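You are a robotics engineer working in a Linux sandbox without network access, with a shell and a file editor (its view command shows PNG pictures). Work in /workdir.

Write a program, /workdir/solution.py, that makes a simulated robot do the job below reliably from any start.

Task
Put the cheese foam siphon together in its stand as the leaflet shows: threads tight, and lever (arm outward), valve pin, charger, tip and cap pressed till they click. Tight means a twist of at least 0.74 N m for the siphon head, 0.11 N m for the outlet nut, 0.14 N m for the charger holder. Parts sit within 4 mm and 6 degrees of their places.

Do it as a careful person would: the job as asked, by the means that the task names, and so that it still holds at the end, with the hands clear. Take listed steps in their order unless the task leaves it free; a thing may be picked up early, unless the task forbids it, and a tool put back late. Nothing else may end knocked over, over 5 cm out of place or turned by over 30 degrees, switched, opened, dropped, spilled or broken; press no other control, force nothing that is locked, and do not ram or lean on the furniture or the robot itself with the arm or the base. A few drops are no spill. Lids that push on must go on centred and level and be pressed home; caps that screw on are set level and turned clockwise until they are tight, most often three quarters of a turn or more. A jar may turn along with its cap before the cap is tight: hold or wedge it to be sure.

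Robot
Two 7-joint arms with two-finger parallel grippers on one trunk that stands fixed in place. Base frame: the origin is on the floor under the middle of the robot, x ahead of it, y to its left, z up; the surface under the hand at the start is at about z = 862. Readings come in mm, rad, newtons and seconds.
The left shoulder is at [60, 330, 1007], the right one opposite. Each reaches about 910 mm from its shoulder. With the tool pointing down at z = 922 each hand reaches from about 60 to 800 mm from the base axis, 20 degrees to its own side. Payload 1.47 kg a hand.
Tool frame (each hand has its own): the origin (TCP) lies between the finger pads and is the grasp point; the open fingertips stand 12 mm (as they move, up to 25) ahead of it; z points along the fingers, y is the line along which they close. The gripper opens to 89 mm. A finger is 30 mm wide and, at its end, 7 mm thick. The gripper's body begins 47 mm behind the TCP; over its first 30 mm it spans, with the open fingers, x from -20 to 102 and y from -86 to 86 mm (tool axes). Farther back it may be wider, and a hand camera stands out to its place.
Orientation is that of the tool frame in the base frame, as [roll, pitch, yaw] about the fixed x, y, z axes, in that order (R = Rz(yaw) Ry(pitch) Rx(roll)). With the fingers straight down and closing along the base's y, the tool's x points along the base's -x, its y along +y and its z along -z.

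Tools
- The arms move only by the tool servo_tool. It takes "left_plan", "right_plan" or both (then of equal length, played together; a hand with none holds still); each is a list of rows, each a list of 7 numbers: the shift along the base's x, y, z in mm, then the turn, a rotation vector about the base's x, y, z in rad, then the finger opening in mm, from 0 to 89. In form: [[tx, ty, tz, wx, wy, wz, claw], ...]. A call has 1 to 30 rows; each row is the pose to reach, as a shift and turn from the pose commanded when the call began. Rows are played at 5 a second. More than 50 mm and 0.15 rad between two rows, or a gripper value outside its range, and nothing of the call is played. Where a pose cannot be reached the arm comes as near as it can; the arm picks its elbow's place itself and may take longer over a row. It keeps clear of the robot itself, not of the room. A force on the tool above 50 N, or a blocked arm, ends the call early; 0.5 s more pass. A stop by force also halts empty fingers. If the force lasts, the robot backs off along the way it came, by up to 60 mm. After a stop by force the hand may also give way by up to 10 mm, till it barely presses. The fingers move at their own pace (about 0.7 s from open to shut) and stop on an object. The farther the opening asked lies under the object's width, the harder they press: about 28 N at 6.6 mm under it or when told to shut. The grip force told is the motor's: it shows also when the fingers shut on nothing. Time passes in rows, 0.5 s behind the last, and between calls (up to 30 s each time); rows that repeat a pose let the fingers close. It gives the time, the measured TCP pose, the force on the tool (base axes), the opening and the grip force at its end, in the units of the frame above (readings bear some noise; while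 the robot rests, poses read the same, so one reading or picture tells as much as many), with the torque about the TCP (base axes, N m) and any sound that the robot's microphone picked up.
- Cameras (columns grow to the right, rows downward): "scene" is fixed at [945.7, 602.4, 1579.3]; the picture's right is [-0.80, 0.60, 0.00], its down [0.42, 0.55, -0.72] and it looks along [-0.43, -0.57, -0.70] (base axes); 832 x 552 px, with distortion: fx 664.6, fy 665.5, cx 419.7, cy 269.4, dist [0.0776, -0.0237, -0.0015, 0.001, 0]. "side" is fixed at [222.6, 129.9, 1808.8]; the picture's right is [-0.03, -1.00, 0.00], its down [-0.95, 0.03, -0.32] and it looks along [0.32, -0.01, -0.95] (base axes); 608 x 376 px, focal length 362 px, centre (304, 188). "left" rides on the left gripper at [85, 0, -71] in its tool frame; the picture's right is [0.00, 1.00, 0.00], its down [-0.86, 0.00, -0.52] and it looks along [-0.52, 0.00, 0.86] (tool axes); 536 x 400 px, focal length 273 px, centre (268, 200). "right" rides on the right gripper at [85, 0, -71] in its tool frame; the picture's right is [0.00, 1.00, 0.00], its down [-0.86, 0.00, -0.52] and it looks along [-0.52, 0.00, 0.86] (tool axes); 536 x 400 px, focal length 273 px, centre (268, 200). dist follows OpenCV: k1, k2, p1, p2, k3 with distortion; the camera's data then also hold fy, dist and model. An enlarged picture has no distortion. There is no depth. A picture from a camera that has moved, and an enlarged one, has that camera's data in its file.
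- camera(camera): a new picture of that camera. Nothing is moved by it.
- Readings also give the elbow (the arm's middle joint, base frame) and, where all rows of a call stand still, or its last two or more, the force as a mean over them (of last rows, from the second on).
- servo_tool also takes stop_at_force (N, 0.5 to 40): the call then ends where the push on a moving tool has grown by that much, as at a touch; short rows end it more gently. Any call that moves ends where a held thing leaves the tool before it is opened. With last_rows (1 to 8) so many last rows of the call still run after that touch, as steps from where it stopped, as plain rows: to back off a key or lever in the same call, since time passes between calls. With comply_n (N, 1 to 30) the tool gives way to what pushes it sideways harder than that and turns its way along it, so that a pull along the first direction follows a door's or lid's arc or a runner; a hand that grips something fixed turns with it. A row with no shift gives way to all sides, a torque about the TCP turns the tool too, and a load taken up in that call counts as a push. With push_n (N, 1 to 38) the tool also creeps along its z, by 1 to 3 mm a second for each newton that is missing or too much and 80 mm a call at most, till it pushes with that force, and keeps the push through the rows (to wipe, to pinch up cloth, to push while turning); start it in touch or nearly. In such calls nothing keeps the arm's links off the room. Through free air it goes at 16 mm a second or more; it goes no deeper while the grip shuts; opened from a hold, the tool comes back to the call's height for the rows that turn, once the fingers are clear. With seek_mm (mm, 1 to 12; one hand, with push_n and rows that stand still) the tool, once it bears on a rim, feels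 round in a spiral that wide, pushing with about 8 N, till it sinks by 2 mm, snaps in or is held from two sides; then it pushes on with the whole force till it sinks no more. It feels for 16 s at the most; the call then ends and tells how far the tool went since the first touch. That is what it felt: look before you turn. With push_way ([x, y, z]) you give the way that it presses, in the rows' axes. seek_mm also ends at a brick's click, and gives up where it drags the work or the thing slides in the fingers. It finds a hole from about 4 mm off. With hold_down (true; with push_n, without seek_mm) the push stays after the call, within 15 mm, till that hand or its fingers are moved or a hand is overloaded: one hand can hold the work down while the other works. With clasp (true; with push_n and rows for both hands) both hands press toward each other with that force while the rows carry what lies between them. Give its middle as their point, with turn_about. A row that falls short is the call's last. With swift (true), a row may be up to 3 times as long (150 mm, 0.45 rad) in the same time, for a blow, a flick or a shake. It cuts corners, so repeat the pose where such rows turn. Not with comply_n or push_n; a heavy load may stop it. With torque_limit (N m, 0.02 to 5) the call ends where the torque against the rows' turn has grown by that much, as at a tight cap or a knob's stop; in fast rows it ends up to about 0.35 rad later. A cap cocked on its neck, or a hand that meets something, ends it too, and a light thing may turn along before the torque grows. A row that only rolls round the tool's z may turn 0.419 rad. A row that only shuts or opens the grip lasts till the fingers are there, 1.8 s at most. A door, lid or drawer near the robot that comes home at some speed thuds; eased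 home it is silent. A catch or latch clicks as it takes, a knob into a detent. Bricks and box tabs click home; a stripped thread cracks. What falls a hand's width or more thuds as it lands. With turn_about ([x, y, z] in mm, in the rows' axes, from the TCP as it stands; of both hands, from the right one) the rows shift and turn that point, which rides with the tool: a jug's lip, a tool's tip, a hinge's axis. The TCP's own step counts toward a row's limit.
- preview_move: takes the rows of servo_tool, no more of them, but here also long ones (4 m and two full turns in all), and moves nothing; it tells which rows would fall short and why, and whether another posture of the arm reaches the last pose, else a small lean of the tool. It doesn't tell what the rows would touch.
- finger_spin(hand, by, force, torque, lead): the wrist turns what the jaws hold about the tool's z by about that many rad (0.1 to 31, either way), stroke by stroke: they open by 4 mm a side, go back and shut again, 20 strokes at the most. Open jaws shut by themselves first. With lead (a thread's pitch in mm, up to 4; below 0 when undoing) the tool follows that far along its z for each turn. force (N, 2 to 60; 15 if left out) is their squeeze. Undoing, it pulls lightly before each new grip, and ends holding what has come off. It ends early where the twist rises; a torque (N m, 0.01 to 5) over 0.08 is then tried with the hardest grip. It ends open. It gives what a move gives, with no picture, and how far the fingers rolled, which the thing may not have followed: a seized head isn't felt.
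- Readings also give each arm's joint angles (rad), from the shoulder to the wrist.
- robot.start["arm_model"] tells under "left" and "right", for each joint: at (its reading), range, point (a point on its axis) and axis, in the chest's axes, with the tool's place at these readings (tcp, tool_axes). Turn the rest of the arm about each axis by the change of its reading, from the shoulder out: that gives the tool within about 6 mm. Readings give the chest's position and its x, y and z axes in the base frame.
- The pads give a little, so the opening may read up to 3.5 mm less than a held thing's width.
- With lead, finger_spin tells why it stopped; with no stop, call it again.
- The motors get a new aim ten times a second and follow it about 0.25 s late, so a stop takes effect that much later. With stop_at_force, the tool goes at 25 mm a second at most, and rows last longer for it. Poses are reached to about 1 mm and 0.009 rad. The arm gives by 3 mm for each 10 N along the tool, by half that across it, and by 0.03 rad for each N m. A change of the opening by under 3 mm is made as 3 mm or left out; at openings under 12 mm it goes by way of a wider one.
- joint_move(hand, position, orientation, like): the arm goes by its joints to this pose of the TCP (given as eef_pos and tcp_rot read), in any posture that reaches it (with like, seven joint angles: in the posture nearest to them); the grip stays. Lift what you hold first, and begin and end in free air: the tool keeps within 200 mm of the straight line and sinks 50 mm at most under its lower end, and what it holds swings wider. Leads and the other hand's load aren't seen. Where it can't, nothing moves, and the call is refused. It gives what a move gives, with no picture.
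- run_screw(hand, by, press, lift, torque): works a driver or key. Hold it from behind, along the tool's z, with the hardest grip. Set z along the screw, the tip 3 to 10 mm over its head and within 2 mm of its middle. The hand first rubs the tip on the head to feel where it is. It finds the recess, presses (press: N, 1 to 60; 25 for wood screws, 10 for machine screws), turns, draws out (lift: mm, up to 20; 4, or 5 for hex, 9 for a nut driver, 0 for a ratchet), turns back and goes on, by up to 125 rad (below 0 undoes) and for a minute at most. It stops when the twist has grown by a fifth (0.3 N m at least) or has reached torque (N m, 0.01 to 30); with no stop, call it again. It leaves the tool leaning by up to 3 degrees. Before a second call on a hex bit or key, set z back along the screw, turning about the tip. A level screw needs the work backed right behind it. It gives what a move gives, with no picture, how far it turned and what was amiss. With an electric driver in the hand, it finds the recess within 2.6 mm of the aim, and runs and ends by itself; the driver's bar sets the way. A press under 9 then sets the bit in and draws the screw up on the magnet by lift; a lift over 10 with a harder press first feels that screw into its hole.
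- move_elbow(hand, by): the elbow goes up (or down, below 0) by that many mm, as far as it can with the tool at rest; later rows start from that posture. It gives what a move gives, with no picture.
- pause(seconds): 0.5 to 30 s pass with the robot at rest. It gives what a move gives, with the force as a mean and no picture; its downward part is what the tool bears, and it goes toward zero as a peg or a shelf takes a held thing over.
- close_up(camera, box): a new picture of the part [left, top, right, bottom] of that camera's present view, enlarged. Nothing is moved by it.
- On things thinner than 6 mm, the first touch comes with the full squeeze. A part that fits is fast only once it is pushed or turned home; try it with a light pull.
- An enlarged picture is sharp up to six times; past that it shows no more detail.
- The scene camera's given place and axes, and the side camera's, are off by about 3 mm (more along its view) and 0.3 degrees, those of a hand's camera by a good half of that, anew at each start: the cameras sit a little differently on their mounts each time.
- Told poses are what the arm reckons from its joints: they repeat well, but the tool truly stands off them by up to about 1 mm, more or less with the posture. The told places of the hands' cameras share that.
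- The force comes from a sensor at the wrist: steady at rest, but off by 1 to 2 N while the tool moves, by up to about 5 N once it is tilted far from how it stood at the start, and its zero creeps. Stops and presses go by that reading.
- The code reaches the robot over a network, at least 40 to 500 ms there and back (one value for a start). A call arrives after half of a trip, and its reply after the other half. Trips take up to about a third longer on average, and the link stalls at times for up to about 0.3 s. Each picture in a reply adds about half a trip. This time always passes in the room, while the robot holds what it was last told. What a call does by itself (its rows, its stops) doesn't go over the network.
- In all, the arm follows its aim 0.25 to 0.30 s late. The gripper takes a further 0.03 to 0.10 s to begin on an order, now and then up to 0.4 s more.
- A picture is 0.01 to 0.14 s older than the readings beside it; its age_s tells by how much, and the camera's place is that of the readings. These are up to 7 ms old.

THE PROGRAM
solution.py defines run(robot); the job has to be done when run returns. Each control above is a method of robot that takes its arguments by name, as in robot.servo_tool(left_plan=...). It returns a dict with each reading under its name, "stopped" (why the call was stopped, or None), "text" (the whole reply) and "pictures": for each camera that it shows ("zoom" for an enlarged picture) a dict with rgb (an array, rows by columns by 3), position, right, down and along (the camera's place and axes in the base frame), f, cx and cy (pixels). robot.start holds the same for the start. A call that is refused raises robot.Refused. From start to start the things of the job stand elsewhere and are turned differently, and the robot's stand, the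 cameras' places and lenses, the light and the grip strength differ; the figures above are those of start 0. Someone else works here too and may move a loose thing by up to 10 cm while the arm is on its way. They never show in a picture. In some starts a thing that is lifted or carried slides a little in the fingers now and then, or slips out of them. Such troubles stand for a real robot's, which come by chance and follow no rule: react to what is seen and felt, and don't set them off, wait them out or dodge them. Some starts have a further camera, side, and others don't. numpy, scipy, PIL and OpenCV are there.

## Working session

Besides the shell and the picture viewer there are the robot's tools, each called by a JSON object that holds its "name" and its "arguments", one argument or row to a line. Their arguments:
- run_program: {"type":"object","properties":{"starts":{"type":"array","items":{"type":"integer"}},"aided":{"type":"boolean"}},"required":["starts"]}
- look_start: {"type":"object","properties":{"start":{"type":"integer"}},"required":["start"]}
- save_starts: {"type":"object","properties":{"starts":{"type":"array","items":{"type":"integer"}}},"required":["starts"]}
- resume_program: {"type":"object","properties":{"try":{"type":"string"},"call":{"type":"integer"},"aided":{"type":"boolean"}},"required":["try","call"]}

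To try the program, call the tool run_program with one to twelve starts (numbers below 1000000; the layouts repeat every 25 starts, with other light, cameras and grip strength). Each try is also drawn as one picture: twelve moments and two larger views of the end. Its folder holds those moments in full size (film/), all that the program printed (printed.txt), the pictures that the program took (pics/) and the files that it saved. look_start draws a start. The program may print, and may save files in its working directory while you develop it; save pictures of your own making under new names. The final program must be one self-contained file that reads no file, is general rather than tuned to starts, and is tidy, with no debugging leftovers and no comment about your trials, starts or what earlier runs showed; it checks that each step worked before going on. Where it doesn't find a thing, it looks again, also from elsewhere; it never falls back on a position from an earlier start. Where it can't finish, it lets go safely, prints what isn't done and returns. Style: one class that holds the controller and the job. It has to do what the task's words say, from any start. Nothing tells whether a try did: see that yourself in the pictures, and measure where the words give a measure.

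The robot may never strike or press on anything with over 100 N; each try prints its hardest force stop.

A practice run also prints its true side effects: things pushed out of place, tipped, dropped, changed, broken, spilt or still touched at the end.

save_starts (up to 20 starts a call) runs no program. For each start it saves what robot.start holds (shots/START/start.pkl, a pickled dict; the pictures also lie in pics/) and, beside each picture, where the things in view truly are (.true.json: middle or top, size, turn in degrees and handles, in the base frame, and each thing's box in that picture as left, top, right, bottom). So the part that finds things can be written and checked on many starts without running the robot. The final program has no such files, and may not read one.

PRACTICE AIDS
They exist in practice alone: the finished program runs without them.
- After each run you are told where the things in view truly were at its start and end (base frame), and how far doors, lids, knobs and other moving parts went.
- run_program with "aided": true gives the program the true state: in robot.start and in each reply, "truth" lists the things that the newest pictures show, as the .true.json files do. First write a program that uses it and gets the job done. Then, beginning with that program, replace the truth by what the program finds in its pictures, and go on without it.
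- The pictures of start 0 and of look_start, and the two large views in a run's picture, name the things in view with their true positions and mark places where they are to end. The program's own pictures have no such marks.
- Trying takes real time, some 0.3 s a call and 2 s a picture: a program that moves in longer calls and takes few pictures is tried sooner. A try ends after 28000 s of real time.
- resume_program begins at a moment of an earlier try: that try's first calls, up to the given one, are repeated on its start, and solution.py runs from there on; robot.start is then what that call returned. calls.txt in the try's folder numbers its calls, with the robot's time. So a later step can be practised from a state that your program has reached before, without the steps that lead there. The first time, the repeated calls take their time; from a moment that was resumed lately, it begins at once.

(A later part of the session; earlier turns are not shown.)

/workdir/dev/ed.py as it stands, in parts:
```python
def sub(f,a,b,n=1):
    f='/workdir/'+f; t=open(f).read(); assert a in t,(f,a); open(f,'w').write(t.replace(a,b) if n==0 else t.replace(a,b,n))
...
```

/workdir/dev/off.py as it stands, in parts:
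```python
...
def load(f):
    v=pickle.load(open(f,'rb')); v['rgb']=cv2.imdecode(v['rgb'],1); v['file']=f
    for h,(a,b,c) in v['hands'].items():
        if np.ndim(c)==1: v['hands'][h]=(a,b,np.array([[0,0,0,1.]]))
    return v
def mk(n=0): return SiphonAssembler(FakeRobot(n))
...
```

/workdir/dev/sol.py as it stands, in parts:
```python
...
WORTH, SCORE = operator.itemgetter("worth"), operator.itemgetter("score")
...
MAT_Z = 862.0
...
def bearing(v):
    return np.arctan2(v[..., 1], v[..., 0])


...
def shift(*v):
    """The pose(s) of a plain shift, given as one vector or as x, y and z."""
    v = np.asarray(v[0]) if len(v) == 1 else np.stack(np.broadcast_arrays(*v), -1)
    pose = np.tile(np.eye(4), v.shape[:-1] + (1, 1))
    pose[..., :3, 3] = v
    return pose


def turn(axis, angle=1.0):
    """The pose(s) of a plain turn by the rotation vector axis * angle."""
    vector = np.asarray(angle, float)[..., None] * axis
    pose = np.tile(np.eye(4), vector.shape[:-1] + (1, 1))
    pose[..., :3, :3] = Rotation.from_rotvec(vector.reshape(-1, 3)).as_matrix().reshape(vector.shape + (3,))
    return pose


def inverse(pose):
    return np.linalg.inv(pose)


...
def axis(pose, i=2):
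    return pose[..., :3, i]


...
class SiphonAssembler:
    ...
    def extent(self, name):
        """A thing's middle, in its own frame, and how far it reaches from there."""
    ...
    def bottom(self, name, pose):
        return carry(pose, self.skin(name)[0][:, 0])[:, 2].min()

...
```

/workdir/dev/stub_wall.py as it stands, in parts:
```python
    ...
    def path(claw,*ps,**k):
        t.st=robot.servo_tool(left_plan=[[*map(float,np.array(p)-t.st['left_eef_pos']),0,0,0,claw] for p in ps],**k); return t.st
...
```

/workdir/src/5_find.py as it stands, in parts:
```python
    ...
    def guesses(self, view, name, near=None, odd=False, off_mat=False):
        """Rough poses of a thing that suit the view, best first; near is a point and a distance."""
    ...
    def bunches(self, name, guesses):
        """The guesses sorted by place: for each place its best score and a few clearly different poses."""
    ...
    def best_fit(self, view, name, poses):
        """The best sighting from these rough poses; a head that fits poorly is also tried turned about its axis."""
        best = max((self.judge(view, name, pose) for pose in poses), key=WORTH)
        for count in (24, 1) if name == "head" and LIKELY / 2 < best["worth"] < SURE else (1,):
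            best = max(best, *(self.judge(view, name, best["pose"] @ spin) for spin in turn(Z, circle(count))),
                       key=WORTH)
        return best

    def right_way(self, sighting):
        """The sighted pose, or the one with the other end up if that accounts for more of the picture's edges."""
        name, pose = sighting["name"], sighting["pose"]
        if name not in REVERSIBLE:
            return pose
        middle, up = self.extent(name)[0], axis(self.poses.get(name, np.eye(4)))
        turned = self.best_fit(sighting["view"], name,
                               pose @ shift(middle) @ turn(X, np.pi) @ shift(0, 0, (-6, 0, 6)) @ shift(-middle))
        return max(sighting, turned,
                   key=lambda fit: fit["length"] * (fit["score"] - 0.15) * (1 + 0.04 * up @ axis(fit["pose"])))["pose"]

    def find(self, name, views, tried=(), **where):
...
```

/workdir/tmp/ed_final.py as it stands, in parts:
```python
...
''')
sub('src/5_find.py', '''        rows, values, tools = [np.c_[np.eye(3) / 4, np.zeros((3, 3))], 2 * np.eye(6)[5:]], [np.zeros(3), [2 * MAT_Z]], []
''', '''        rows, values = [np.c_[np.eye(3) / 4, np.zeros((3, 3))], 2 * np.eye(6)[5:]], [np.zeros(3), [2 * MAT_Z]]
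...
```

```bash
cd /workdir; grep -v ' jm \|truth' runs/090_start317/printed.txt | sed -n '12,$p' | cut -c1-190 | head -150
```

```text
   NOT seen gasket v20 worth 0.37 score 0.26 shown 0.69 [ 497.3 -201.1  867.6] err [  6.3  -4.1 -11.4] tilt 0/140
   seen gasket v22 worth 0.89 score 0.64 shown 0.85 [ 492.2 -199.9  881.2] err [ 1.2 -2.9  2.2] tilt 140/140
  > examine gasket True  
   seen gasket v22 worth 0.89 score 0.64 shown 0.85 [ 492.2 -199.9  881.2] err [ 1.2 -2.9  2.2] tilt 140/140
  > hunt  True  
   seen block v23 worth 0.92 score 0.50 shown 0.93 [ 555.8 -163.5  884.4] err [ 1.8 -2.5  6.1] tilt 0/0
  > examine block True  
   seen gasket v24 worth 0.89 score 0.64 shown 0.85 [ 492.3 -199.7  881.1] err [ 1.3 -2.7  2.1] tilt 140/140
  > examine gasket True  
  > plan_pick gasket (inf, None, None, None)  
~~~~~ gasket call 374 real 81
   seen block v25 worth 1.01 score 0.56 shown 0.93 [ 555.7 -163.5  883.6] err [ 1.7 -2.5  5.3] tilt 1/0
  > examine block True  
   seen gasket v26 worth 0.89 score 0.64 shown 0.85 [ 492.2 -199.7  881.2] err [ 1.2 -2.7  2.2] tilt 140/140
  > examine gasket True  
  > plan_pick gasket (np.float64(11.112188346618787), 'right', np.int64(16861), 16)  
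#379 t620 set_jaws<pick r 0,0,0 r0.00 c59 -> 458,-218.2,1010.5 F 0.4,0.3,1.2 M -0.09,0.12,-0.01 w58.5 g0 (6s)
   seen gasket v27 worth 0.82 score 0.59 shown 0.91 [ 492.  -198.5  881.3] err [ 1.  -1.5  2.3] tilt 140/140
#383 t626 close_in<pick r 23,-2.5,-19.1 r0.01 c59 stop=6 -> 462.6,-188.3,918.4 F 0.1,0.5,1 M -0.07,0.13,-0.07 w58.5 g0 (1s)
#384 t628 close_in<pick r 16.7,-1.5,-14.6 r0.01 c59 stop=6 -> 479.7,-190.2,903 F 0.1,-0.1,0.8 M -0.01,0.1,0.01 w58.5 g0 (1s)
#385 t629 close_in<pick r 1.9,0.2,-1.1 r0.01 c59 stop=6 -> 480.4,-189.4,902.2 F 0.2,-0.1,0.8 M -0.01,0.1,0 w58.5 g0 (1s)
#386 t630 close_in<pick r 0,0,0 r0.00 c32 -> 481.3,-189.6,903.1 F -0.6,-0.2,3.6 M -0.05,0.11,-0.01 w31.5 g0 (1s)
#387 t631 pick<relay r 0,0,0 r0.00 c59 -> 481.2,-189.7,901.8 F 0.2,0.3,1.1 M -0.04,0.14,-0.05 w58.5 g0 (1s)
#388 t632 pick<relay r -42.4,3.9,34.8 r0.00 c59 -> 438.1,-186.1,936.8 F -0.3,0,1 M -0.02,0.09,-0.02 w58.5 g0 (1s)
  > pick gasket False FAILED 
#389 t633 set_jaws<overlook r 0,0,0 r0.00 c89 -> 438.3,-186.1,936.7 F -0.1,0,1.1 M -0.02,0.12,-0.01 w88.5 g0 (1s)
   seen gasket v28 worth 0.89 score 0.64 shown 0.88 [ 493.7 -197.9  880.7] err [ 0.7 -2.9  1.7] tilt 141/141
  > examine gasket True  
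   seen block v29 worth 0.89 score 0.49 shown 0.92 [ 556.3 -163.1  885.6] err [ 1.3 -2.1  7.3] tilt 1/0
  > examine block True  
   seen gasket v30 worth 0.89 score 0.64 shown 0.87 [ 493.7 -198.1  880.7] err [ 0.7 -3.1  1.7] tilt 141/141
  > examine gasket True  
  > plan_pick gasket (np.float64(15.558180063043686), 'right', np.int64(16538), 7)  
#396 t655 set_jaws<pick r 0,0,0 r0.00 c50 -> 459.3,-216.2,1010 F 0.5,0.6,0.9 M -0.12,0.12,-0.02 w49.5 g0 (9s)
   seen gasket v31 worth 1.06 score 0.76 shown 0.84 [ 496.3 -198.8  876.7] err [ 3.3 -3.8 -2.3] tilt 39/141
#400 t663 close_in<pick r 26.7,-1.5,-12.7 r0.02 c50 stop=6 -> 457.5,-192.1,909.6 F 0.4,0.3,0.8 M -0.04,0.13,-0.04 w49.5 g0 (2s)
#401 t665 close_in<pick r 20,0.3,-9.5 r0.01 c50 stop=6 -> 477.1,-192,901 F -0.1,0.1,1.1 M -0.04,0.13,-0.03 w49.5 g0 (1s)
#402 t666 close_in<pick r 3.2,0.2,-2.2 r0.01 c50 stop=6 -> 480.8,-191.2,899.1 F 0.3,0,1.2 M -0.04,0.17,-0.03 w49.5 g0 (1s)
#403 t667 close_in<pick r 0,0,0 r0.00 c32 -> 481.1,-191.3,899.9 F 0.3,-0.5,3.8 M -0.09,0.17,-0.07 w32.1 g1 (2s)
#404 t669 pick<relay r -20.9,0.2,56.3 r0.00 c32 -> 459.9,-191.4,954.7 F 0.2,0.2,0.7 M -0.03,0.1,-0.05 w31.5 g0 (2s)
The gasket has slipped from the fingers.
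#405 t670 holds<pick r 0,0,0 r0.00 c50 -> 459.9,-191.3,954.8 F 0.3,0.2,0.7 M -0.04,0.11,-0.04 w49.5 g0 (1s)
#406 t671 holds<pick r -40.7,0.5,19.1 r0.00 c50 -> 419.2,-191,973.3 F 0.2,-0.1,1.2 M -0.02,0.18,-0.01 w49.5 g0 (1s)
  > pick gasket False FAILED 
#407 t673 set_jaws<overlook r 0,0,0 r0.00 c89 -> 419.3,-190.9,973.7 F -0.1,0.2,1.4 M -0.04,0.18,-0.05 w88.5 g0 (1s)
   NOT seen gasket v32 worth 0.29 score 0.24 shown 0.74 [ 487.9 -193.6  882.6] err [-4.1  1.4  4.6] tilt 66/145
  > examine gasket None FAILED 
   NOT seen gasket v35 worth 0.46 score 0.33 shown 0.65 [ 496.6 -199.8  869.4] err [ 4.6 -4.8 -8.6] tilt 0/145
   seen gasket v37 worth 0.88 score 0.64 shown 0.87 [ 492.2 -198.7  879.6] err [ 0.2 -3.7  1.6] tilt 145/145
  > examine gasket True  
   seen gasket v37 worth 0.88 score 0.64 shown 0.87 [ 492.2 -198.7  879.6] err [ 0.2 -3.7  1.6] tilt 145/145
  > hunt  True  
   seen block v38 worth 1.02 score 0.56 shown 0.93 [ 556.7 -164.   883.8] err [ 1.7 -3.   5.6] tilt 1/0
  > examine block True  
   seen gasket v39 worth 0.87 score 0.63 shown 0.89 [ 492.9 -197.5  879.9] err [ 0.9 -2.5  1.9] tilt 145/145
  > examine gasket True  
  > plan_pick gasket (np.float64(7.477703736827024), 'right', np.int64(9095), 16)  
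#432 t706 set_jaws<pick r 0,0,0 r0.00 c59 -> 457.7,-217,1008.7 F 0.6,0.7,1.2 M -0.14,0.15,-0.03 w58.5 g0 (5s)
   seen gasket v40 worth 0.84 score 0.60 shown 0.79 [ 492.2 -198.2  878.5] err [ 0.2 -3.2  0.5] tilt 145/145
#435 t711 close_in<pick r 10.8,4.9,-26.3 r0.00 c59 stop=6 -> 469.6,-194.6,921.6 F 0.6,0.3,1.1 M -0.08,0.15,-0.01 w58.5 g0 (1s)
#436 t712 close_in<pick r 9.7,4.1,-20.4 r0.00 c59 stop=6 -> 478.9,-190,900.8 F 0.7,0.5,0.9 M -0.11,0.15,-0.02 w58.5 g0 (1s)
#437 t713 close_in<pick r 1.6,0.1,-2.2 r0.00 c59 stop=6 -> 480.6,-190.1,899.3 F 0.5,0.7,0.7 M -0.12,0.1,-0.03 w58.5 g0 (1s)
#438 t714 close_in<pick r 0,0,0 r0.00 c32 -> 481.6,-189.8,900.6 F 1.1,0.5,3.8 M -0.02,0.16,0.03 w32.1 g2 (1s)
#439 t716 pick<relay r -8.4,-3.8,59.3 r0.00 c32 -> 471.7,-194,958.4 F 0.4,0.3,0.8 M -0.07,0.11,-0.02 w31.5 g0 (2s)
The gasket has slipped from the fingers.
#440 t717 holds<pick r 0,0,0 r0.00 c50 -> 471.7,-194,958.4 F 0.4,0.4,0.8 M -0.08,0.11,-0.04 w49.5 g0 (1s)
#441 t718 holds<pick r -18.4,-8.7,40.1 r0.00 c50 -> 454,-202.5,998.8 F 0.8,0.3,0.9 M -0.08,0.15,-0.02 w49.5 g0 (1s)
  > pick gasket False FAILED 
#442 t720 set_jaws<overlook r 0,0,0 r0.00 c89 -> 454.1,-202.5,998.8 F 0.7,0.4,1 M -0.09,0.14,-0.03 w88.5 g0 (1s)
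   seen gasket v41 worth 0.89 score 0.64 shown 0.86 [ 491.7 -196.6  878.9] err [ 0.7 -2.6  1.9] tilt 149/150
  > examine gasket True  
   seen block v42 worth 0.93 score 0.51 shown 0.91 [ 558.5 -164.5  883.9] err [ 1.5 -2.5  5.6] tilt 1/0
  > examine block True  
   seen gasket v43 worth 0.87 score 0.63 shown 0.87 [ 491.8 -196.8  878.6] err [ 0.8 -2.8  1.6] tilt 149/150
  > examine gasket True  
  > plan_pick gasket (np.float64(7.333917697664399), 'right', np.int64(9095), 16)  
#449 t737 set_jaws<pick r 0,0,0 r0.00 c59 -> 457.2,-215.6,1007.7 F 0.4,0.5,0.7 M -0.11,0.09,-0.03 w58.5 g0 (7s)
   seen gasket v44 worth 0.84 score 0.60 shown 0.79 [ 491.2 -197.   877.2] err [ 0.2 -3.   0.2] tilt 149/150
#452 t741 close_in<pick r 9,6.6,-27.1 r0.01 c59 stop=6 -> 471.8,-196.5,921.4 F 0.5,0.6,1 M -0.13,0.1,-0.03 w58.5 g0 (1s)
#453 t743 close_in<pick r 7.7,5.4,-20.4 r0.01 c59 stop=6 -> 479.1,-191.2,900.8 F 0.5,0.5,0.7 M -0.11,0.1,-0.01 w58.5 g0 (1s)
#454 t744 close_in<pick r 1.4,0.9,-2.5 r0.01 c59 stop=6 -> 481.1,-190.2,898.4 F 0.7,0.6,0.7 M -0.11,0.13,-0.02 w58.5 g0 (1s)
#455 t745 close_in<pick r 0,0,0 r0.00 c32 -> 481,-190.3,899 F 0.2,0.6,1.9 M -0.12,0.06,-0.05 w32.1 g0 (2s)
#456 t746 pick<relay r 0,0,0 r0.00 c59 -> 481,-190.3,898 F 0.5,0.7,0.5 M -0.12,0.09,-0.03 w58.8 g0 (1s)
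#457 t747 pick<relay r -18.6,-13.4,50 r0.00 c59 -> 462,-203.1,948.6 F 0.2,0.3,1.2 M -0.09,0.09,-0.03 w58.8 g0 (1s)
  > pick gasket False FAILED 
#458 t748 set_jaws<overlook r 0,0,0 r0.00 c89 -> 462.1,-203.2,948.6 F 0.6,0.6,0.6 M -0.11,0.11,-0.03 w88.8 g0 (1s)
   seen gasket v45 worth 0.87 score 0.63 shown 0.72 [ 491.5 -194.8  868.6] err [ 1.5 -2.8 -1.4] tilt 10/170
  > examine gasket True  
   seen block v46 worth 0.96 score 0.53 shown 0.94 [ 559.2 -165.3  884.1] err [ 1.2 -3.3  5.8] tilt 1/0
  > examine block True  
   seen gasket v47 worth 0.84 score 0.60 shown 0.75 [ 492.1 -194.5  869.1] err [ 2.1 -2.5 -0.9] tilt 11/170
  > examine gasket True  
  > plan_pick gasket (np.float64(16.342447863449763), 'right', np.int64(16423), 6)  
#465 t778 set_jaws<pick r 0,0,0 r0.00 c49 -> 457.9,-213.5,1001.7 F 0.3,0.6,1.2 M -0.12,0.1,-0.04 w48.9 g0 (13s)
   seen gasket v48 worth 0.88 score 0.64 shown 0.71 [ 491.5 -194.8  866.1] err [ 1.5 -2.8 -3.9] tilt 11/170
  > pick gasket False FAILED 
#468 t784 set_jaws<overlook r 0,0,0 r0.00 c89 -> 488,-221.2,942.6 F 0.8,1,1.3 M -0.22,0.12,0.04 w88.8 g0 (2s)
   seen block v49 worth 1.10 score 0.61 shown 0.94 [ 559.3 -164.9  883.4] err [ 1.3 -2.9  5.1] tilt 1/0
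  > examine block True  
   seen gasket v50 worth 0.76 score 0.55 shown 0.83 [ 491.4 -194.8  864.8] err [ 1.4 -2.8 -5.2] tilt 0/170
  > examine gasket True  
  > plan_pick gasket (np.float64(7.028035751602015), 'right', np.int64(16821), 16)  
#473 t801 set_jaws<pick r 0,0,0 r0.00 c59 -> 473.5,-230.1,1001.9 F 0.9,0.8,0.8 M -0.16,0.13,0.01 w58.8 g0 (9s)
   seen gasket v51 worth 0.82 score 0.59 shown 0.81 [ 491.4 -195.4  865.8] err [ 1.4 -3.4 -4.2] tilt 28/170
  > pick gasket False FAILED 
  > relay gasket False FAILED 
#476 t806 set_jaws<overlook r 0,0,0 r0.00 c89 -> 491.1,-203.4,948.5 F 0.1,0.2,1 M -0.07,0.01,0 w88.8 g0 (2s)
   seen block v52 worth 1.07 score 0.59 shown 0.92 [ 559.4 -165.1  883.2] err [ 1.4 -3.   5. ] tilt 1/0
  > examine block True  
   seen gasket v53 worth 0.84 score 0.61 shown 0.86 [ 491.5 -194.9  866.2] err [ 1.5 -2.9 -3.8] tilt 10/170
  > examine gasket True  
~~~~~ charger call 480 real 328
   seen block v54 worth 0.99 score 0.55 shown 0.94 [ 559.6 -164.9  882.9] err [ 1.6 -2.9  4.7] tilt 1/0
  > examine block True  
   seen charger v55 worth 1.03 score 0.74 shown 0.96 [ 507.9 -229.7  877.9] err [ 0.3 -2.8  1.9] tilt 89/90
  > examine charger True  
  > plan_pick charger (np.float64(3.705734025716626), 'right', np.int64(10566), 16)  
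#485 t824 set_jaws<pick r 0,0,0 r0.00 c34 -> 483.3,-257.7,1022.6 F 0.6,0.9,1 M -0.18,0.1,0 w33.9 g0 (5s)
   seen charger v56 worth 0.94 score 0.68 shown 0.94 [ 508.7 -229.1  877.4] err [ 1.1 -2.1  1.4] tilt 90/90
#488 t828 close_in<pick r 0.3,-0.5,-30 r0.00 c34 stop=6 -> 504.6,-239.2,919.9 F 0.6,0.4,1.1 M -0.06,0.08,0 w33.9 g0 (1s)
#489 t829 close_in<pick r -0.3,-0.6,-21.8 r0.00 c34 stop=6 -> 503.5,-240,897.6 F 0.2,0.4,0.3 M -0.06,0.02,0 w33.9 g0 (1s)
#490 t830 close_in<pick r 0.8,0.2,-2.5 r0.01 c34 stop=6 -> 505.6,-239.7,896.1 F -0.1,0.4,0.8 M -0.06,-0.03,0 w33.9 g0 (1s)
#491 t832 close_in<pick r 0,0,0 r0.00 c0 -> 505.5,-239.7,896 F 0,0.2,1 M -0.04,0,0 w18 g28 (1s)
#492 t833 pick<relay r 0,0,60 r0.00 c0 -> 504.6,-240.2,956.2 F 0.3,0.6,0.1 M -0.09,0.05,0.01 w18 g29 (2s)
  > pick charger True  
#495 t841 put_down<relay r -0.4,1.1,-42.2 r0.00 c0 stop=4 -> 511,54.4,900.2 F 0.3,0.5,0.8 M -0.08,0.04,0 w18 g28 (3s)
#496 t843 put_down<relay r 0,-1,-11.2 r0.00 c0 stop=3 -> 510.5,53.9,891.4 F 0.4,0.4,1 M -0.08,0.04,0 w18 g28 (3s) stopped in row 8 (right hand): touch
#497 t844 let_go<put_down r 0,0,0 r0.00 c30 -> 510.4,53.9,891.3 F 0.3,0.4,0.7 M -0.07,0.04,-0.01 w29.7 g0 (1s)
#498 t845 let_go<put_down r -0.4,-0.1,45 r0.00 c30 -> 510.3,53.4,935.8 F 0.2,0.4,0.5 M -0.07,0.03,-0.01 w29.7 g0 (1s)
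  > put_down charger True  
  > relay charger True  
#500 t847 set_jaws<overlook r 0,0,0 r0.00 c89 -> 510.3,53.5,936.1 F 0.3,0.4,0.7 M -0.05,0.05,-0.01 w88.8 g0 (1s)
   seen block v57 worth 1.00 score 0.55 shown 1.00 [ 563.2 -166.6  883.5] err [ 2.2 -1.6  5.3] tilt 0/0
  > examine block True  
   seen gasket v58 worth 0.84 score 0.61 shown 0.83 [ 493.3 -196.6  865.3] err [ 0.3 -2.6 -4.7] tilt 0/172
  > examine gasket True  
  > plan_pick gasket (inf, None, None, None)  
~~~~~ gasket call 504 real 373
   seen block v59 worth 1.06 score 0.58 shown 0.98 [ 562.9 -166.7  883.3] err [ 1.9 -1.7  5. ] tilt 1/0
  > examine block True  
   seen gasket v60 worth 0.90 score 0.65 shown 1.00 [ 493.6 -197.1  864.9] err [ 0.6 -3.1 -5.1] tilt 0/172
  > examine gasket True  
  > plan_pick gasket (np.float64(5.273418011590682), 'right', np.int64(17139), 16)  
#509 t862 set_jaws<pick r 0,0,0 r0.00 c59 -> 474.1,-231.4,1002 F 0.7,0.2,0.9 M -0.08,0.12,0.02 w58.8 g0 (4s)
   NOT seen gasket v63 worth 0.43 score 0.31 shown 1.00 [ 493.3 -195.5  866.7] err [ 0.3 -1.5 -3.3] tilt 0/172
  > pick gasket False FAILED 
#518 t868 set_jaws<overlook r 0,0,0 r0.00 c89 -> 483.2,-190.9,942.9 F 0.3,0.4,0.8 M -0.05,0.04,0 w88.8 g0 (1s)
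   seen gasket v64 worth 0.93 score 0.67 shown 1.00 [ 493.9 -196.9  865.3] err [ 0.9 -2.9 -4.7] tilt 0/172
  > examine gasket True  
   seen block v65 worth 1.03 score 0.56 shown 1.00 [ 563.1 -167.   883.9] err [ 2.1 -2.   5.6] tilt 1/0
```

```bash
cd /workdir; dev/mk; grep -v ' jm \|truth\|block\|examine\|set_jaws' runs/090_start317/printed.txt | awk '/v64 worth/{f=1} f' | cut -c1-170 | head -110; ls runs/090_start317/v0[3-7]*gasket*
```

```text
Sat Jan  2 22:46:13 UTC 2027
   seen gasket v64 worth 0.93 score 0.67 shown 1.00 [ 493.9 -196.9  865.3] err [ 0.9 -2.9 -4.7] tilt 0/172
   seen gasket v66 worth 0.86 score 0.62 shown 0.85 [ 493.6 -196.1  866.1] err [ 0.6 -2.1 -3.9] tilt 8/172
  > plan_pick gasket (np.float64(5.227526845855406), 'right', np.int64(16809), 16)  
   seen gasket v67 worth 0.85 score 0.61 shown 1.00 [ 494.4 -196.8  865.4] err [ 1.4 -2.8 -4.6] tilt 24/172
  > pick gasket False FAILED 
   seen gasket v69 worth 0.90 score 0.65 shown 0.86 [ 493.5 -196.5  866.4] err [ 0.5 -2.5 -3.6] tilt 8/172
  > plan_pick gasket (np.float64(5.099529514341132), 'right', np.int64(16781), 16)  
   seen gasket v70 worth 0.81 score 0.58 shown 1.00 [ 494.1 -196.5  865.2] err [ 1.1 -2.5 -4.8] tilt 23/172
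  > pick gasket False FAILED 
   seen gasket v72 worth 0.82 score 0.59 shown 0.90 [ 493.9 -196.1  872.6] err [ 0.9 -2.1  2.6] tilt 171/172
  > plan_pick gasket (np.float64(5.1716208427634385), 'right', np.int64(16793), 16)  
   seen gasket v73 worth 0.86 score 0.62 shown 1.00 [ 493.2 -195.4  872. ] err [ 0.2 -1.4  2. ] tilt 171/172
#544 t910 close_in<pick r 2.9,-0.8,-28.7 r0.16 c59 stop=6 -> 492.8,-194.5,913.8 F 0.2,0.4,0.6 M -0.07,0,0.03 w58.8 g0 (2s)
#545 t912 close_in<pick r -5,2.5,-20.8 r0.00 c59 stop=6 -> 488.1,-192.1,893.6 F 0.3,0.3,0.9 M -0.06,0.01,0.03 w58.8 g0 (1s)
#546 t913 close_in<pick r -0.9,0.5,-3.5 r0.00 c59 stop=6 -> 486.7,-191.5,889.5 F 0.2,0.6,0.3 M -0.1,0.02,0.03 w58.8 g0 (1s)
#547 t914 close_in<pick r 0,0,0 r0.00 c32 -> 487,-191.8,890.4 F 0.2,0.1,2.5 M -0.08,0,0.03 w32.7 g2 (1s)
#548 t916 pick<relay r 4.4,-2.8,59.8 r0.00 c32 -> 491.2,-195.1,950.5 F 0.7,0.6,0.4 M -0.1,0.08,0.04 w32.7 g2 (3s)
  > pick gasket True  
#554 t928 close_in<turn_over l 0.1,-29.6,0.8 r0.01 c63 stop=6 -> 678.9,108.8,992.6 F 0.4,-0.8,-0.3 M -0.06,-0.01,-0.08 w62.7 g0 (2s)
#555 t929 close_in<turn_over l 0.4,-22.2,-0.1 r0.01 c63 stop=6 -> 679.8,86.3,992 F 0.3,-0.6,-0.1 M -0.02,-0.01,-0.06 w62.7 g0 (2s)
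#556 t930 close_in<turn_over l -0.5,-2.7,0.5 r0.01 c63 stop=6 -> 679.4,84.1,993.1 F 0.6,-0.2,0.1 M -0.01,0,-0.12 w62.7 g0 (1s)
#557 t932 close_in<turn_over l 0,0,0 r0.00 c32 -> 679,83.9,993 F -0.7,-1.1,0 M -0.09,0.31,-0.14 w36.3 g13 (3s) stopped in row 1 (left hand): the held thing left the tool;
#558 t933 turn_over<relay l 0,0,0 r0.00 c63 -> 679.2,84.3,993.1 F 0.3,-0.5,-0.4 M -0.07,-0.01,-0.05 w62.4 g0 (1s) stopped in row 1 (right hand): the held thing left the t
#559 t935 turn_over<relay l 0.4,55,0.4 r0.00 c63 -> 680,137.7,993.3 F 0.4,-0.7,0 M -0.01,-0.01,-0.08 w62.4 g0 (2s)
  > turn_over gasket right  
#565 t948 put_down<relay r -0.6,0.6,-42.7 r0.00 c32 stop=4 -> 429.4,78,893.9 F 0.4,0.6,0.5 M -0.11,0.03,0.04 w31.5 g2 (4s)
#566 t949 put_down<relay r -0.5,-0.5,-10.5 r0.00 c32 stop=3 -> 428.3,77.9,890.5 F 0.1,0.7,0.9 M -0.11,-0.04,0.04 w31.5 g2 (2s) stopped in row 6 (right hand): touch
#567 t950 let_go<put_down r 0,0,0 r0.00 c54 -> 428.3,77.8,890.4 F 0.1,0.6,0.5 M -0.11,0,0.04 w54.3 g0 (1s)
#568 t952 let_go<put_down r 10.2,-6,43.4 r0.00 c54 -> 438.3,71.5,934.4 F 0.4,0.4,0.7 M -0.07,0.03,0.03 w54.3 g0 (1s)
   NOT seen gasket v76 worth 0.94 score 0.67 shown 1.00 [436.6  71.2 863. ] err [ 1.6 -3.8 -4. ] tilt 0/180
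   seen gasket v78 worth 1.05 score 0.76 shown 1.00 [435.9  74.2 861.3] err [ 0.9 -0.8 -5.7] tilt 1/180
   seen gasket v78 worth 1.05 score 0.76 shown 1.00 [435.9  74.2 861.3] err [ 0.9 -0.8 -5.7] tilt 1/180
  > hunt  True  
  > put_down gasket True  
  > relay gasket True  
  > plan_pick gasket (np.float64(0.3706458982823095), 'left', np.int64(17416), 16)  
   seen gasket v79 worth 0.86 score 0.62 shown 0.91 [436.   74.6 861.1] err [ 1.  -0.4 -5.9] tilt 0/180
  > pick gasket False FAILED 
  > plan_pick gasket (inf, None, None, None)  
~~~~~ gasket call 592 real 523
  > plan_pick gasket (np.float64(5.525599075095723), 'left', np.int64(17096), 16)  
   seen gasket v80 worth 0.79 score 0.57 shown 1.00 [437.3  73.8 862.5] err [ 2.3 -1.2 -4.5] tilt 0/180
#596 t984 close_in<pick l 1.4,-0.6,-29.7 r0.03 c59 stop=6 -> 437.8,74.4,911.1 F 0.3,-0.4,0.5 M 0.05,0.05,-0.01 w59.1 g0 (2s)
#597 t986 close_in<pick l 0.2,-0.1,-21.8 r0.00 c59 stop=6 -> 437.9,74.2,889.9 F 0,-0.4,0.3 M 0.05,-0.01,-0.02 w59.1 g0 (1s)
#598 t987 close_in<pick l 0.1,0.1,-3.6 r0.00 c59 stop=6 -> 438.1,74.2,886.3 F 0,-0.3,0.5 M 0.03,-0.01,-0.01 w59.1 g0 (1s)
#599 t988 close_in<pick l 0,0,0 r0.00 c32 -> 438.4,74.2,886.9 F 0.7,-0.6,2.4 M 0.07,0.1,-0.02 w31.5 g3 (1s)
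#600 t990 pick<relay l 0,0,60 r0.00 c32 -> 438.1,74.3,946.1 F 0.1,-0.6,0.2 M 0.07,0.02,-0.01 w31.2 g2 (2s)
  > pick gasket True  
#606 t1002 close_in<turn_over r 1.1,30,0.2 r0.01 c63 stop=6 -> 637.6,60.5,991.8 F 1.2,1.4,1.5 M -0.22,-0.01,0.16 w62.7 g0 (2s)
#607 t1004 close_in<turn_over r 0,21.7,0.3 r0.01 c63 stop=6 -> 637.9,81.9,992.6 F 1.2,1.4,1.1 M -0.15,-0.01,0.18 w62.7 g0 (2s)
#608 t1005 close_in<turn_over r -0.3,3.3,-0.5 r0.01 c63 stop=6 -> 637.7,85.2,991.9 F 0.8,1.8,0.9 M -0.13,-0.01,0.12 w62.7 g0 (1s)
#609 t1006 close_in<turn_over r 0,0,0 r0.00 c32 -> 637.8,85.2,992.3 F 1.5,1.3,1.9 M -0.08,-0.04,0.11 w33.6 g4 (2s)
#610 t1007 let_go<turn_over l 0,0,0 r0.00 c54 -> 638,128.8,991.8 F 0.5,-0.5,-0.2 M -0.04,-0.01,-0.1 w53.7 g0 (1s)
#611 t1009 let_go<turn_over l 0.2,45,0.1 r0.00 c54 -> 638,173.6,992.3 F 1.1,-0.7,-0.3 M -0.05,0,-0.19 w53.7 g0 (2s)
#612 t1010 turn_over<relay r 0,0,0 r0.00 c28 -> 637.6,85.4,991.8 F 0.9,1.6,1 M -0.15,-0.01,0.12 w27.3 g4 (1s) stopped in row 1 (right hand): the held thing left the tool;
  > turn_over gasket right  
#617 t1021 put_down<relay r -0.1,-0.3,-41.8 r0.00 c28 stop=4 -> 436,74.2,899.5 F 0,0,0.8 M -0.02,0,0.01 w27.3 g4 (4s)
#618 t1023 put_down<relay r -0.4,0,-11.9 r0.00 c28 stop=3 -> 434.9,73.9,890.4 F 0.2,-0.2,0.9 M 0,0.02,0 w27.3 g4 (3s) stopped in row 7 (right hand): touch
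#619 t1024 let_go<put_down r 0,0,0 r0.00 c54 -> 434.9,73.9,890.3 F 0.2,-0.1,0.7 M 0.01,0.01,0 w54 g0 (1s)
#620 t1025 let_go<put_down r 0,0.4,45 r0.00 c54 -> 435,74,935.7 F -0.1,0.1,0.9 M -0.03,-0.02,0 w54 g0 (1s)
  > put_down gasket True  
  > relay gasket True  
  > plan_pick gasket (np.float64(0.6271878964718249), 'right', np.int64(17363), 16)  
   seen gasket v81 worth 1.27 score 0.91 shown 0.87 [436.3  72.9 868.7] err [ 2.3 -3.1  1.7] tilt 0/0
#626 t1032 close_in<pick r -17.1,10.6,-20.6 r0.02 c28 stop=6 -> 465.4,74,913.8 F 0.1,1.2,1.1 M -0.17,-0.09,0.14 w27.9 g0 (1s)
#627 t1034 close_in<pick r -14,7.9,-16 r0.01 c28 stop=6 -> 451.8,81.8,897.9 F 0.5,1.2,1 M -0.16,-0.04,0.16 w27.9 g0 (1s)
#628 t1035 close_in<pick r -2.2,1.1,-2.2 r0.00 c28 stop=6 -> 449.2,83.8,895.4 F 0.7,1.1,1.2 M -0.17,-0.03,0.16 w27.9 g0 (1s)
#629 t1036 close_in<pick r 0,0,0 r0.00 c0 -> 450.7,83.1,896.3 F 1.4,1.5,2.9 M -0.12,-0.03,0.15 w11.7 g28 (1s)
#630 t1038 pick<fetch r 13.2,-7.4,58.1 r0.00 c0 -> 462.3,75.6,954.1 F 0.6,1.1,0.9 M -0.15,-0.02,0.14 w11.7 g28 (2s)
  > pick gasket True  
  > fetch gasket right  
#633 t1044 steer<line_up r 0.2,-0.5,-27.8 r0.01 c0 stop=5 -> 459.6,-75.9,1065.7 F 0.6,0.9,0.6 M -0.12,0,0.12 w11.7 g28 (3s)
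   measure gasket [82, 83, 84] score 0.42 part moved [ 1.98 -1.49  2.35] [-0.03  0.05  0.  ] siphon moved [-0.71  1.83  0.95] [-0.] offset [ -2.73   3.92 -19.76] [ 0.02 -
#644 t1060 steer<line_up r -4.2,3.3,-10 r0.05 c0 stop=5 -> 455.2,-72.1,1055.3 F 0.3,0.7,0.7 M -0.12,-0.04,0.08 w11.7 g28 (3s)
  > line_up gasket True  
#645 t1060 steer<lower r 0,0,0.1 r0.01 c0 stop=5 -> 455.3,-72.4,1055.3 F 0.3,0.6,1 M -0.13,-0.06,0.08 w11.7 g28 (1s)
#646 t1062 lower<set_in r 0,0,-5.6 r0.00 c0 stop=4 -> 455.3,-72.3,1049.9 F 0.6,1.2,1.1 M -0.2,-0.03,0.15 w11.7 g28 (2s)
  > lower gasket True  
#648 t1063 let_go<set_in r 0,0,0 r0.00 c24 -> 455.3,-72.3,1049.9 F 0.5,1.1,1.2 M -0.2,-0.04,0.13 w23.7 g0 (1s)
#649 t1064 let_go<set_in r 22.7,-21.4,32.4 r0.00 c24 -> 478.2,-93.6,1082.5 F 0.5,1.4,1.1 M -0.22,-0.03,0.15 w23.7 g0 (1s)
  > set_in gasket True  
   measure gasket [85, 86] score 0.47 part moved [-0.44  0.79  0.5 ] [ 0.    0.01 -0.01] siphon moved [-0.51  0.3   0.08] [0.] offset [-0.01 -0.51 -0.42] [-0.   -0.01  0.
  > sits gasket True  
  > install gasket True  
['stand', 'bottle', 'sieve', 'gasket']
real 652 s, in calls 493 s, cpu 159 s, pictures 86, 332 MB
                                                                                                                                                                          
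runs/090_start317/v030_right_gasket.pkl
runs/090_start317/v031_right_gasket.pkl
runs/090_start317/v032_right_gasket.pkl
runs/090_start317/v035_right_gasket.pkl
runs/090_start317/v036_right_gasket.pkl
runs/090_start317/v037_right_gasket.pkl
runs/090_start317/v039_right_gasket.pkl
runs/090_start317/v040_right_gasket.pkl
runs/090_start317/v041_right_gasket.pkl
runs/090_start317/v043_right_gasket.pkl
runs/090_start317/v044_right_gasket.pkl
runs/090_start317/v045_right_gasket.pkl
runs/090_start317/v047_right_gasket.pkl
runs/090_start317/v048_right_gasket.pkl
runs/090_start317/v050_right_gasket.pkl
runs/090_start317/v051_right_gasket.pkl
runs/090_start317/v053_right_gasket.pkl
runs/090_start317/v058_right_gasket.pkl
runs/090_start317/v060_right_gasket.pkl
runs/090_start317/v061_right_gasket.pkl
runs/090_start317/v063_right_gasket.pkl
runs/090_start317/v064_right_gasket.pkl
runs/090_start317/v066_right_gasket.pkl
runs/090_start317/v067_right_gasket.pkl
runs/090_start317/v069_right_gasket.pkl
runs/090_start317/v070_right_gasket.pkl
runs/090_start317/v072_right_gasket.pkl
runs/090_start317/v073_right_gasket.pkl
runs/090_start317/v076_right_gasket.pkl
runs/090_start317/v077_right_gasket.pkl
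runs/090_start317/v078_left_gasket.pkl
runs/090_start317/v079_left_gasket.pkl
```

```bash
cd /workdir; python3 - <<'E'
import sys; sys.path.insert(0,'dev')
from ed import *
sub('src/5_find.py','''        middle, up = self.extent(name)[0], axis(self.poses.get(name, np.eye(4)))
        turned = self.best_fit(sighting["view"], name,
                               pose @ shift(middle) @ turn(X, np.pi) @ shift(0, 0, (-6, 0, 6)) @ shift(-middle))
        return max(sighting, turned,
                   key=lambda fit: fit["length"] * (fit["score"] - 0.15) * (1 + 0.04 * up @ axis(fit["pose"])))["pose"]
''','''        middle, before = self.extent(name)[0], self.poses.get(name, np.eye(4))
        turned = self.best_fit(sighting["view"], name,
                               pose @ shift(middle) @ turn(X, np.pi) @ shift(0, 0, (-6, 0, 6)) @ shift(-middle))
        pose = max(sighting, turned, key=lambda fit: fit["length"] * (fit["score"] - 0.15)
                   * (1 + 0.04 * axis(before) @ axis(fit["pose"])))["pose"]
        return pose @ turn(Z, bearing(axis(inverse(pose) @ before, 0)))
''')
E
dev/mk; cat > dev/t_317c.py <<'E'
from off import *
s=mk(17)
fs=sorted(glob.glob('/workdir/runs/090_start317/v0[2-8]*gasket.pkl'))
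fs=[f for f in fs if int(f.split('/v')[-1][:3]) in (22,27,31,32,37,40,45,47,48,50,51,53,58,60,61,64,66,67,69,70,72,73,76,77,78,79,80,81)]
for f in fs[int(sys.argv[1])::2]:
    v=load(f); s.poses={k:p for k,p in v['poses'].items()}; s.mat=v['mat']; s.mat_colour=v['mat_colour']; s.built=v['built']
    t=v['truth']['gasket']; c=np.array(t['centre'],float); known=s.poses.get('gasket')
    B=s.bunches('gasket',s.guesses(v,'gasket',(c,14),odd=True))[:2]
    g=max((s.best_fit(v,'gasket',ps[:24]) for _,ps in B),key=WORTH); m=s.extent('gasket')[0]
    h=s.best_fit(v,'gasket',g['pose']@shift(m)@turn(X,np.pi)@shift(0,0,(-6,0,6))@shift(-m))
    tilt=lambda p:np.degrees(np.arccos(np.clip(p[2,2],-1,1)))
    d=lambda g:'t%3.0f w%.2f m%5.1f low%5.1f'%(tilt(g['pose']),g['worth'],g['length']*(g['score']-.15),s.bottom('gasket',g['pose'])-MAT_Z)
    r=tilt(s.right_way(g))
    print(f[-21:-11],'true',t['tilt'],'known %s'%(None if known is None else round(tilt(known))),'|',d(g),'|',d(h),'-> %.0f'%r,'WRONG' if abs(r-t['tilt'])>10 else '',flush=True)
E
cd dev; export OMP_NUM_THREADS=1 OPENBLAS_NUM_THREADS=1; (python3 t_317c.py 0 & python3 t_317c.py 1; wait) | sort
```

```text
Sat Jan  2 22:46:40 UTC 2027
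/v078_left true 180 known None | t  7 w1.10 m153.5 low -7.0 | t175 w0.75 m153.5 low -1.5 -> 7 WRONG
/v079_left true 180 known 0 | t 19 w1.02 m137.7 low-10.0 | t163 w0.70 m121.2 low -6.9 -> 19 WRONG
/v080_left true 180 known 180 | t  0 w0.79 m103.4 low -4.6 | t180 w0.76 m149.7 low  1.4 -> 180 
v022_right true 140 known None | t140 w0.89 m153.9 low  1.6 | t 40 w0.86 m 95.0 low  1.8 -> 140 
v027_right true 140 known 140 | t140 w0.82 m156.4 low  1.7 | t 40 w0.76 m 85.9 low  1.8 -> 140 
v031_right true 141 known 141 | t 39 w1.06 m125.5 low  2.0 | t141 w0.80 m153.8 low  2.0 -> 141 
v032_right true 145 known None | t 34 w0.66 m 48.8 low  1.1 | t145 w0.85 m124.3 low  1.7 -> 145 
v037_right true 145 known None | t 36 w0.93 m100.4 low  1.6 | t145 w0.88 m154.4 low  0.9 -> 145 
v040_right true 145 known 145 | t145 w0.84 m119.6 low  0.3 | t 35 w0.77 m 69.0 low  0.1 -> 145 
v045_right true 170 known None | t 11 w0.86 m 87.7 low -0.3 | t172 w0.68 m101.0 low  2.4 -> 172 
v047_right true 170 known 180 | t 10 w0.88 m 89.3 low -1.2 | t173 w0.65 m100.3 low  1.7 -> 173 
v048_right true 170 known 180 | t 11 w0.88 m 87.4 low -3.3 | t171 w0.60 m 85.4 low  0.9 -> 171 
v050_right true 170 known 180 | t  0 w0.76 m 74.7 low -2.2 | t180 w0.55 m 77.7 low  3.7 -> 180 
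v051_right true 170 known 180 | t 28 w0.82 m 92.2 low -6.7 | t156 w0.57 m 90.5 low -4.4 -> 156 WRONG
v053_right true 170 known 156 | t 10 w0.84 m101.7 low -3.0 | t173 w0.67 m116.2 low  2.0 -> 173 
v058_right true 172 known 180 | t  0 w0.84 m 85.5 low -1.8 | t180 w0.62 m 91.3 low  4.1 -> 180 
v060_right true 172 known 180 | t  0 w0.90 m112.0 low -2.1 | t180 w0.68 m117.9 low  3.7 -> 180 
v061_right true 172 known 180 | t171 w0.85 m175.1 low  1.5 | t  9 w0.85 m115.3 low -3.2 -> 171 
v064_right true 172 known None | t  0 w0.93 m117.5 low -1.8 | t180 w0.69 m120.9 low  4.1 -> 0 WRONG
v066_right true 172 known 0 | t 12 w0.85 m101.2 low -2.8 | t172 w0.65 m112.1 low  1.7 -> 172 
v067_right true 172 known 180 | t 24 w0.85 m109.8 low -6.4 | t155 w0.68 m127.5 low -4.6 -> 155 WRONG
v069_right true 172 known 155 | t  8 w0.90 m109.9 low -2.4 | t174 w0.68 m119.7 low  2.4 -> 174 
v070_right true 172 known 180 | t 24 w0.84 m108.6 low -6.4 | t154 w0.67 m125.0 low -4.7 -> 154 WRONG
v072_right true 172 known 155 | t  8 w0.89 m110.7 low -2.1 | t174 w0.68 m118.9 low  2.9 -> 174 
v073_right true 172 known 171 | t 21 w0.70 m 89.3 low -5.5 | t171 w0.85 m176.9 low  1.8 -> 171 
v076_right true 180 known None | t  0 w0.94 m132.2 low -4.1 | t180 w0.89 m185.5 low  1.9 -> 180 
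v077_right true 180 known None | t  0 w0.92 m129.8 low -4.1 | t180 w0.88 m184.6 low  2.0 -> 180 
v081_right true 0 known 0 | t  0 w1.24 m166.2 low  1.8 | t180 w0.57 m 87.9 low  7.6 -> 0 
```

```bash
cd /workdir; dev/mk; cp solution.py tmp/final_v13.py; rm -rf tmp/src_v13; cp -r src tmp/src_v13; awk 'length>120' solution.py | wc -l; diff tmp/final_v12.py solution.py
```

```text
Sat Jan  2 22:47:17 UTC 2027
0
1065c1065
<             tilts = turn(Y, np.array([0, 0.12, 0.38, 0.5, 0.62, 1]) * np.pi)
---
>             tilts = turn(Y, np.pi / 8 * np.array(range(9) if name in STANDING else (0, 1, 3, 4, 5, 8)))
1194c1194
<         if name not in REVERSIBLE or abs(pose[2, 2]) < 0.9:
---
>         if name not in REVERSIBLE:
1196c1196
<         middle, up = self.extent(name)[0], axis(self.poses.get(name, np.eye(4)))
---
>         middle, before = self.extent(name)[0], self.poses.get(name, np.eye(4))
1199,1200c1199,1201
<         return max(sighting, turned,
<                    key=lambda fit: fit["length"] * (fit["score"] - 0.15) * (1 + 0.04 * up @ axis(fit["pose"])))["pose"]
---
>         pose = max(sighting, turned, key=lambda fit: fit["length"] * (fit["score"] - 0.15)
>                    * (1 + 0.04 * axis(before) @ axis(fit["pose"])))["pose"]
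>         return pose @ turn(Z, bearing(axis(inverse(pose) @ before, 0)))
```

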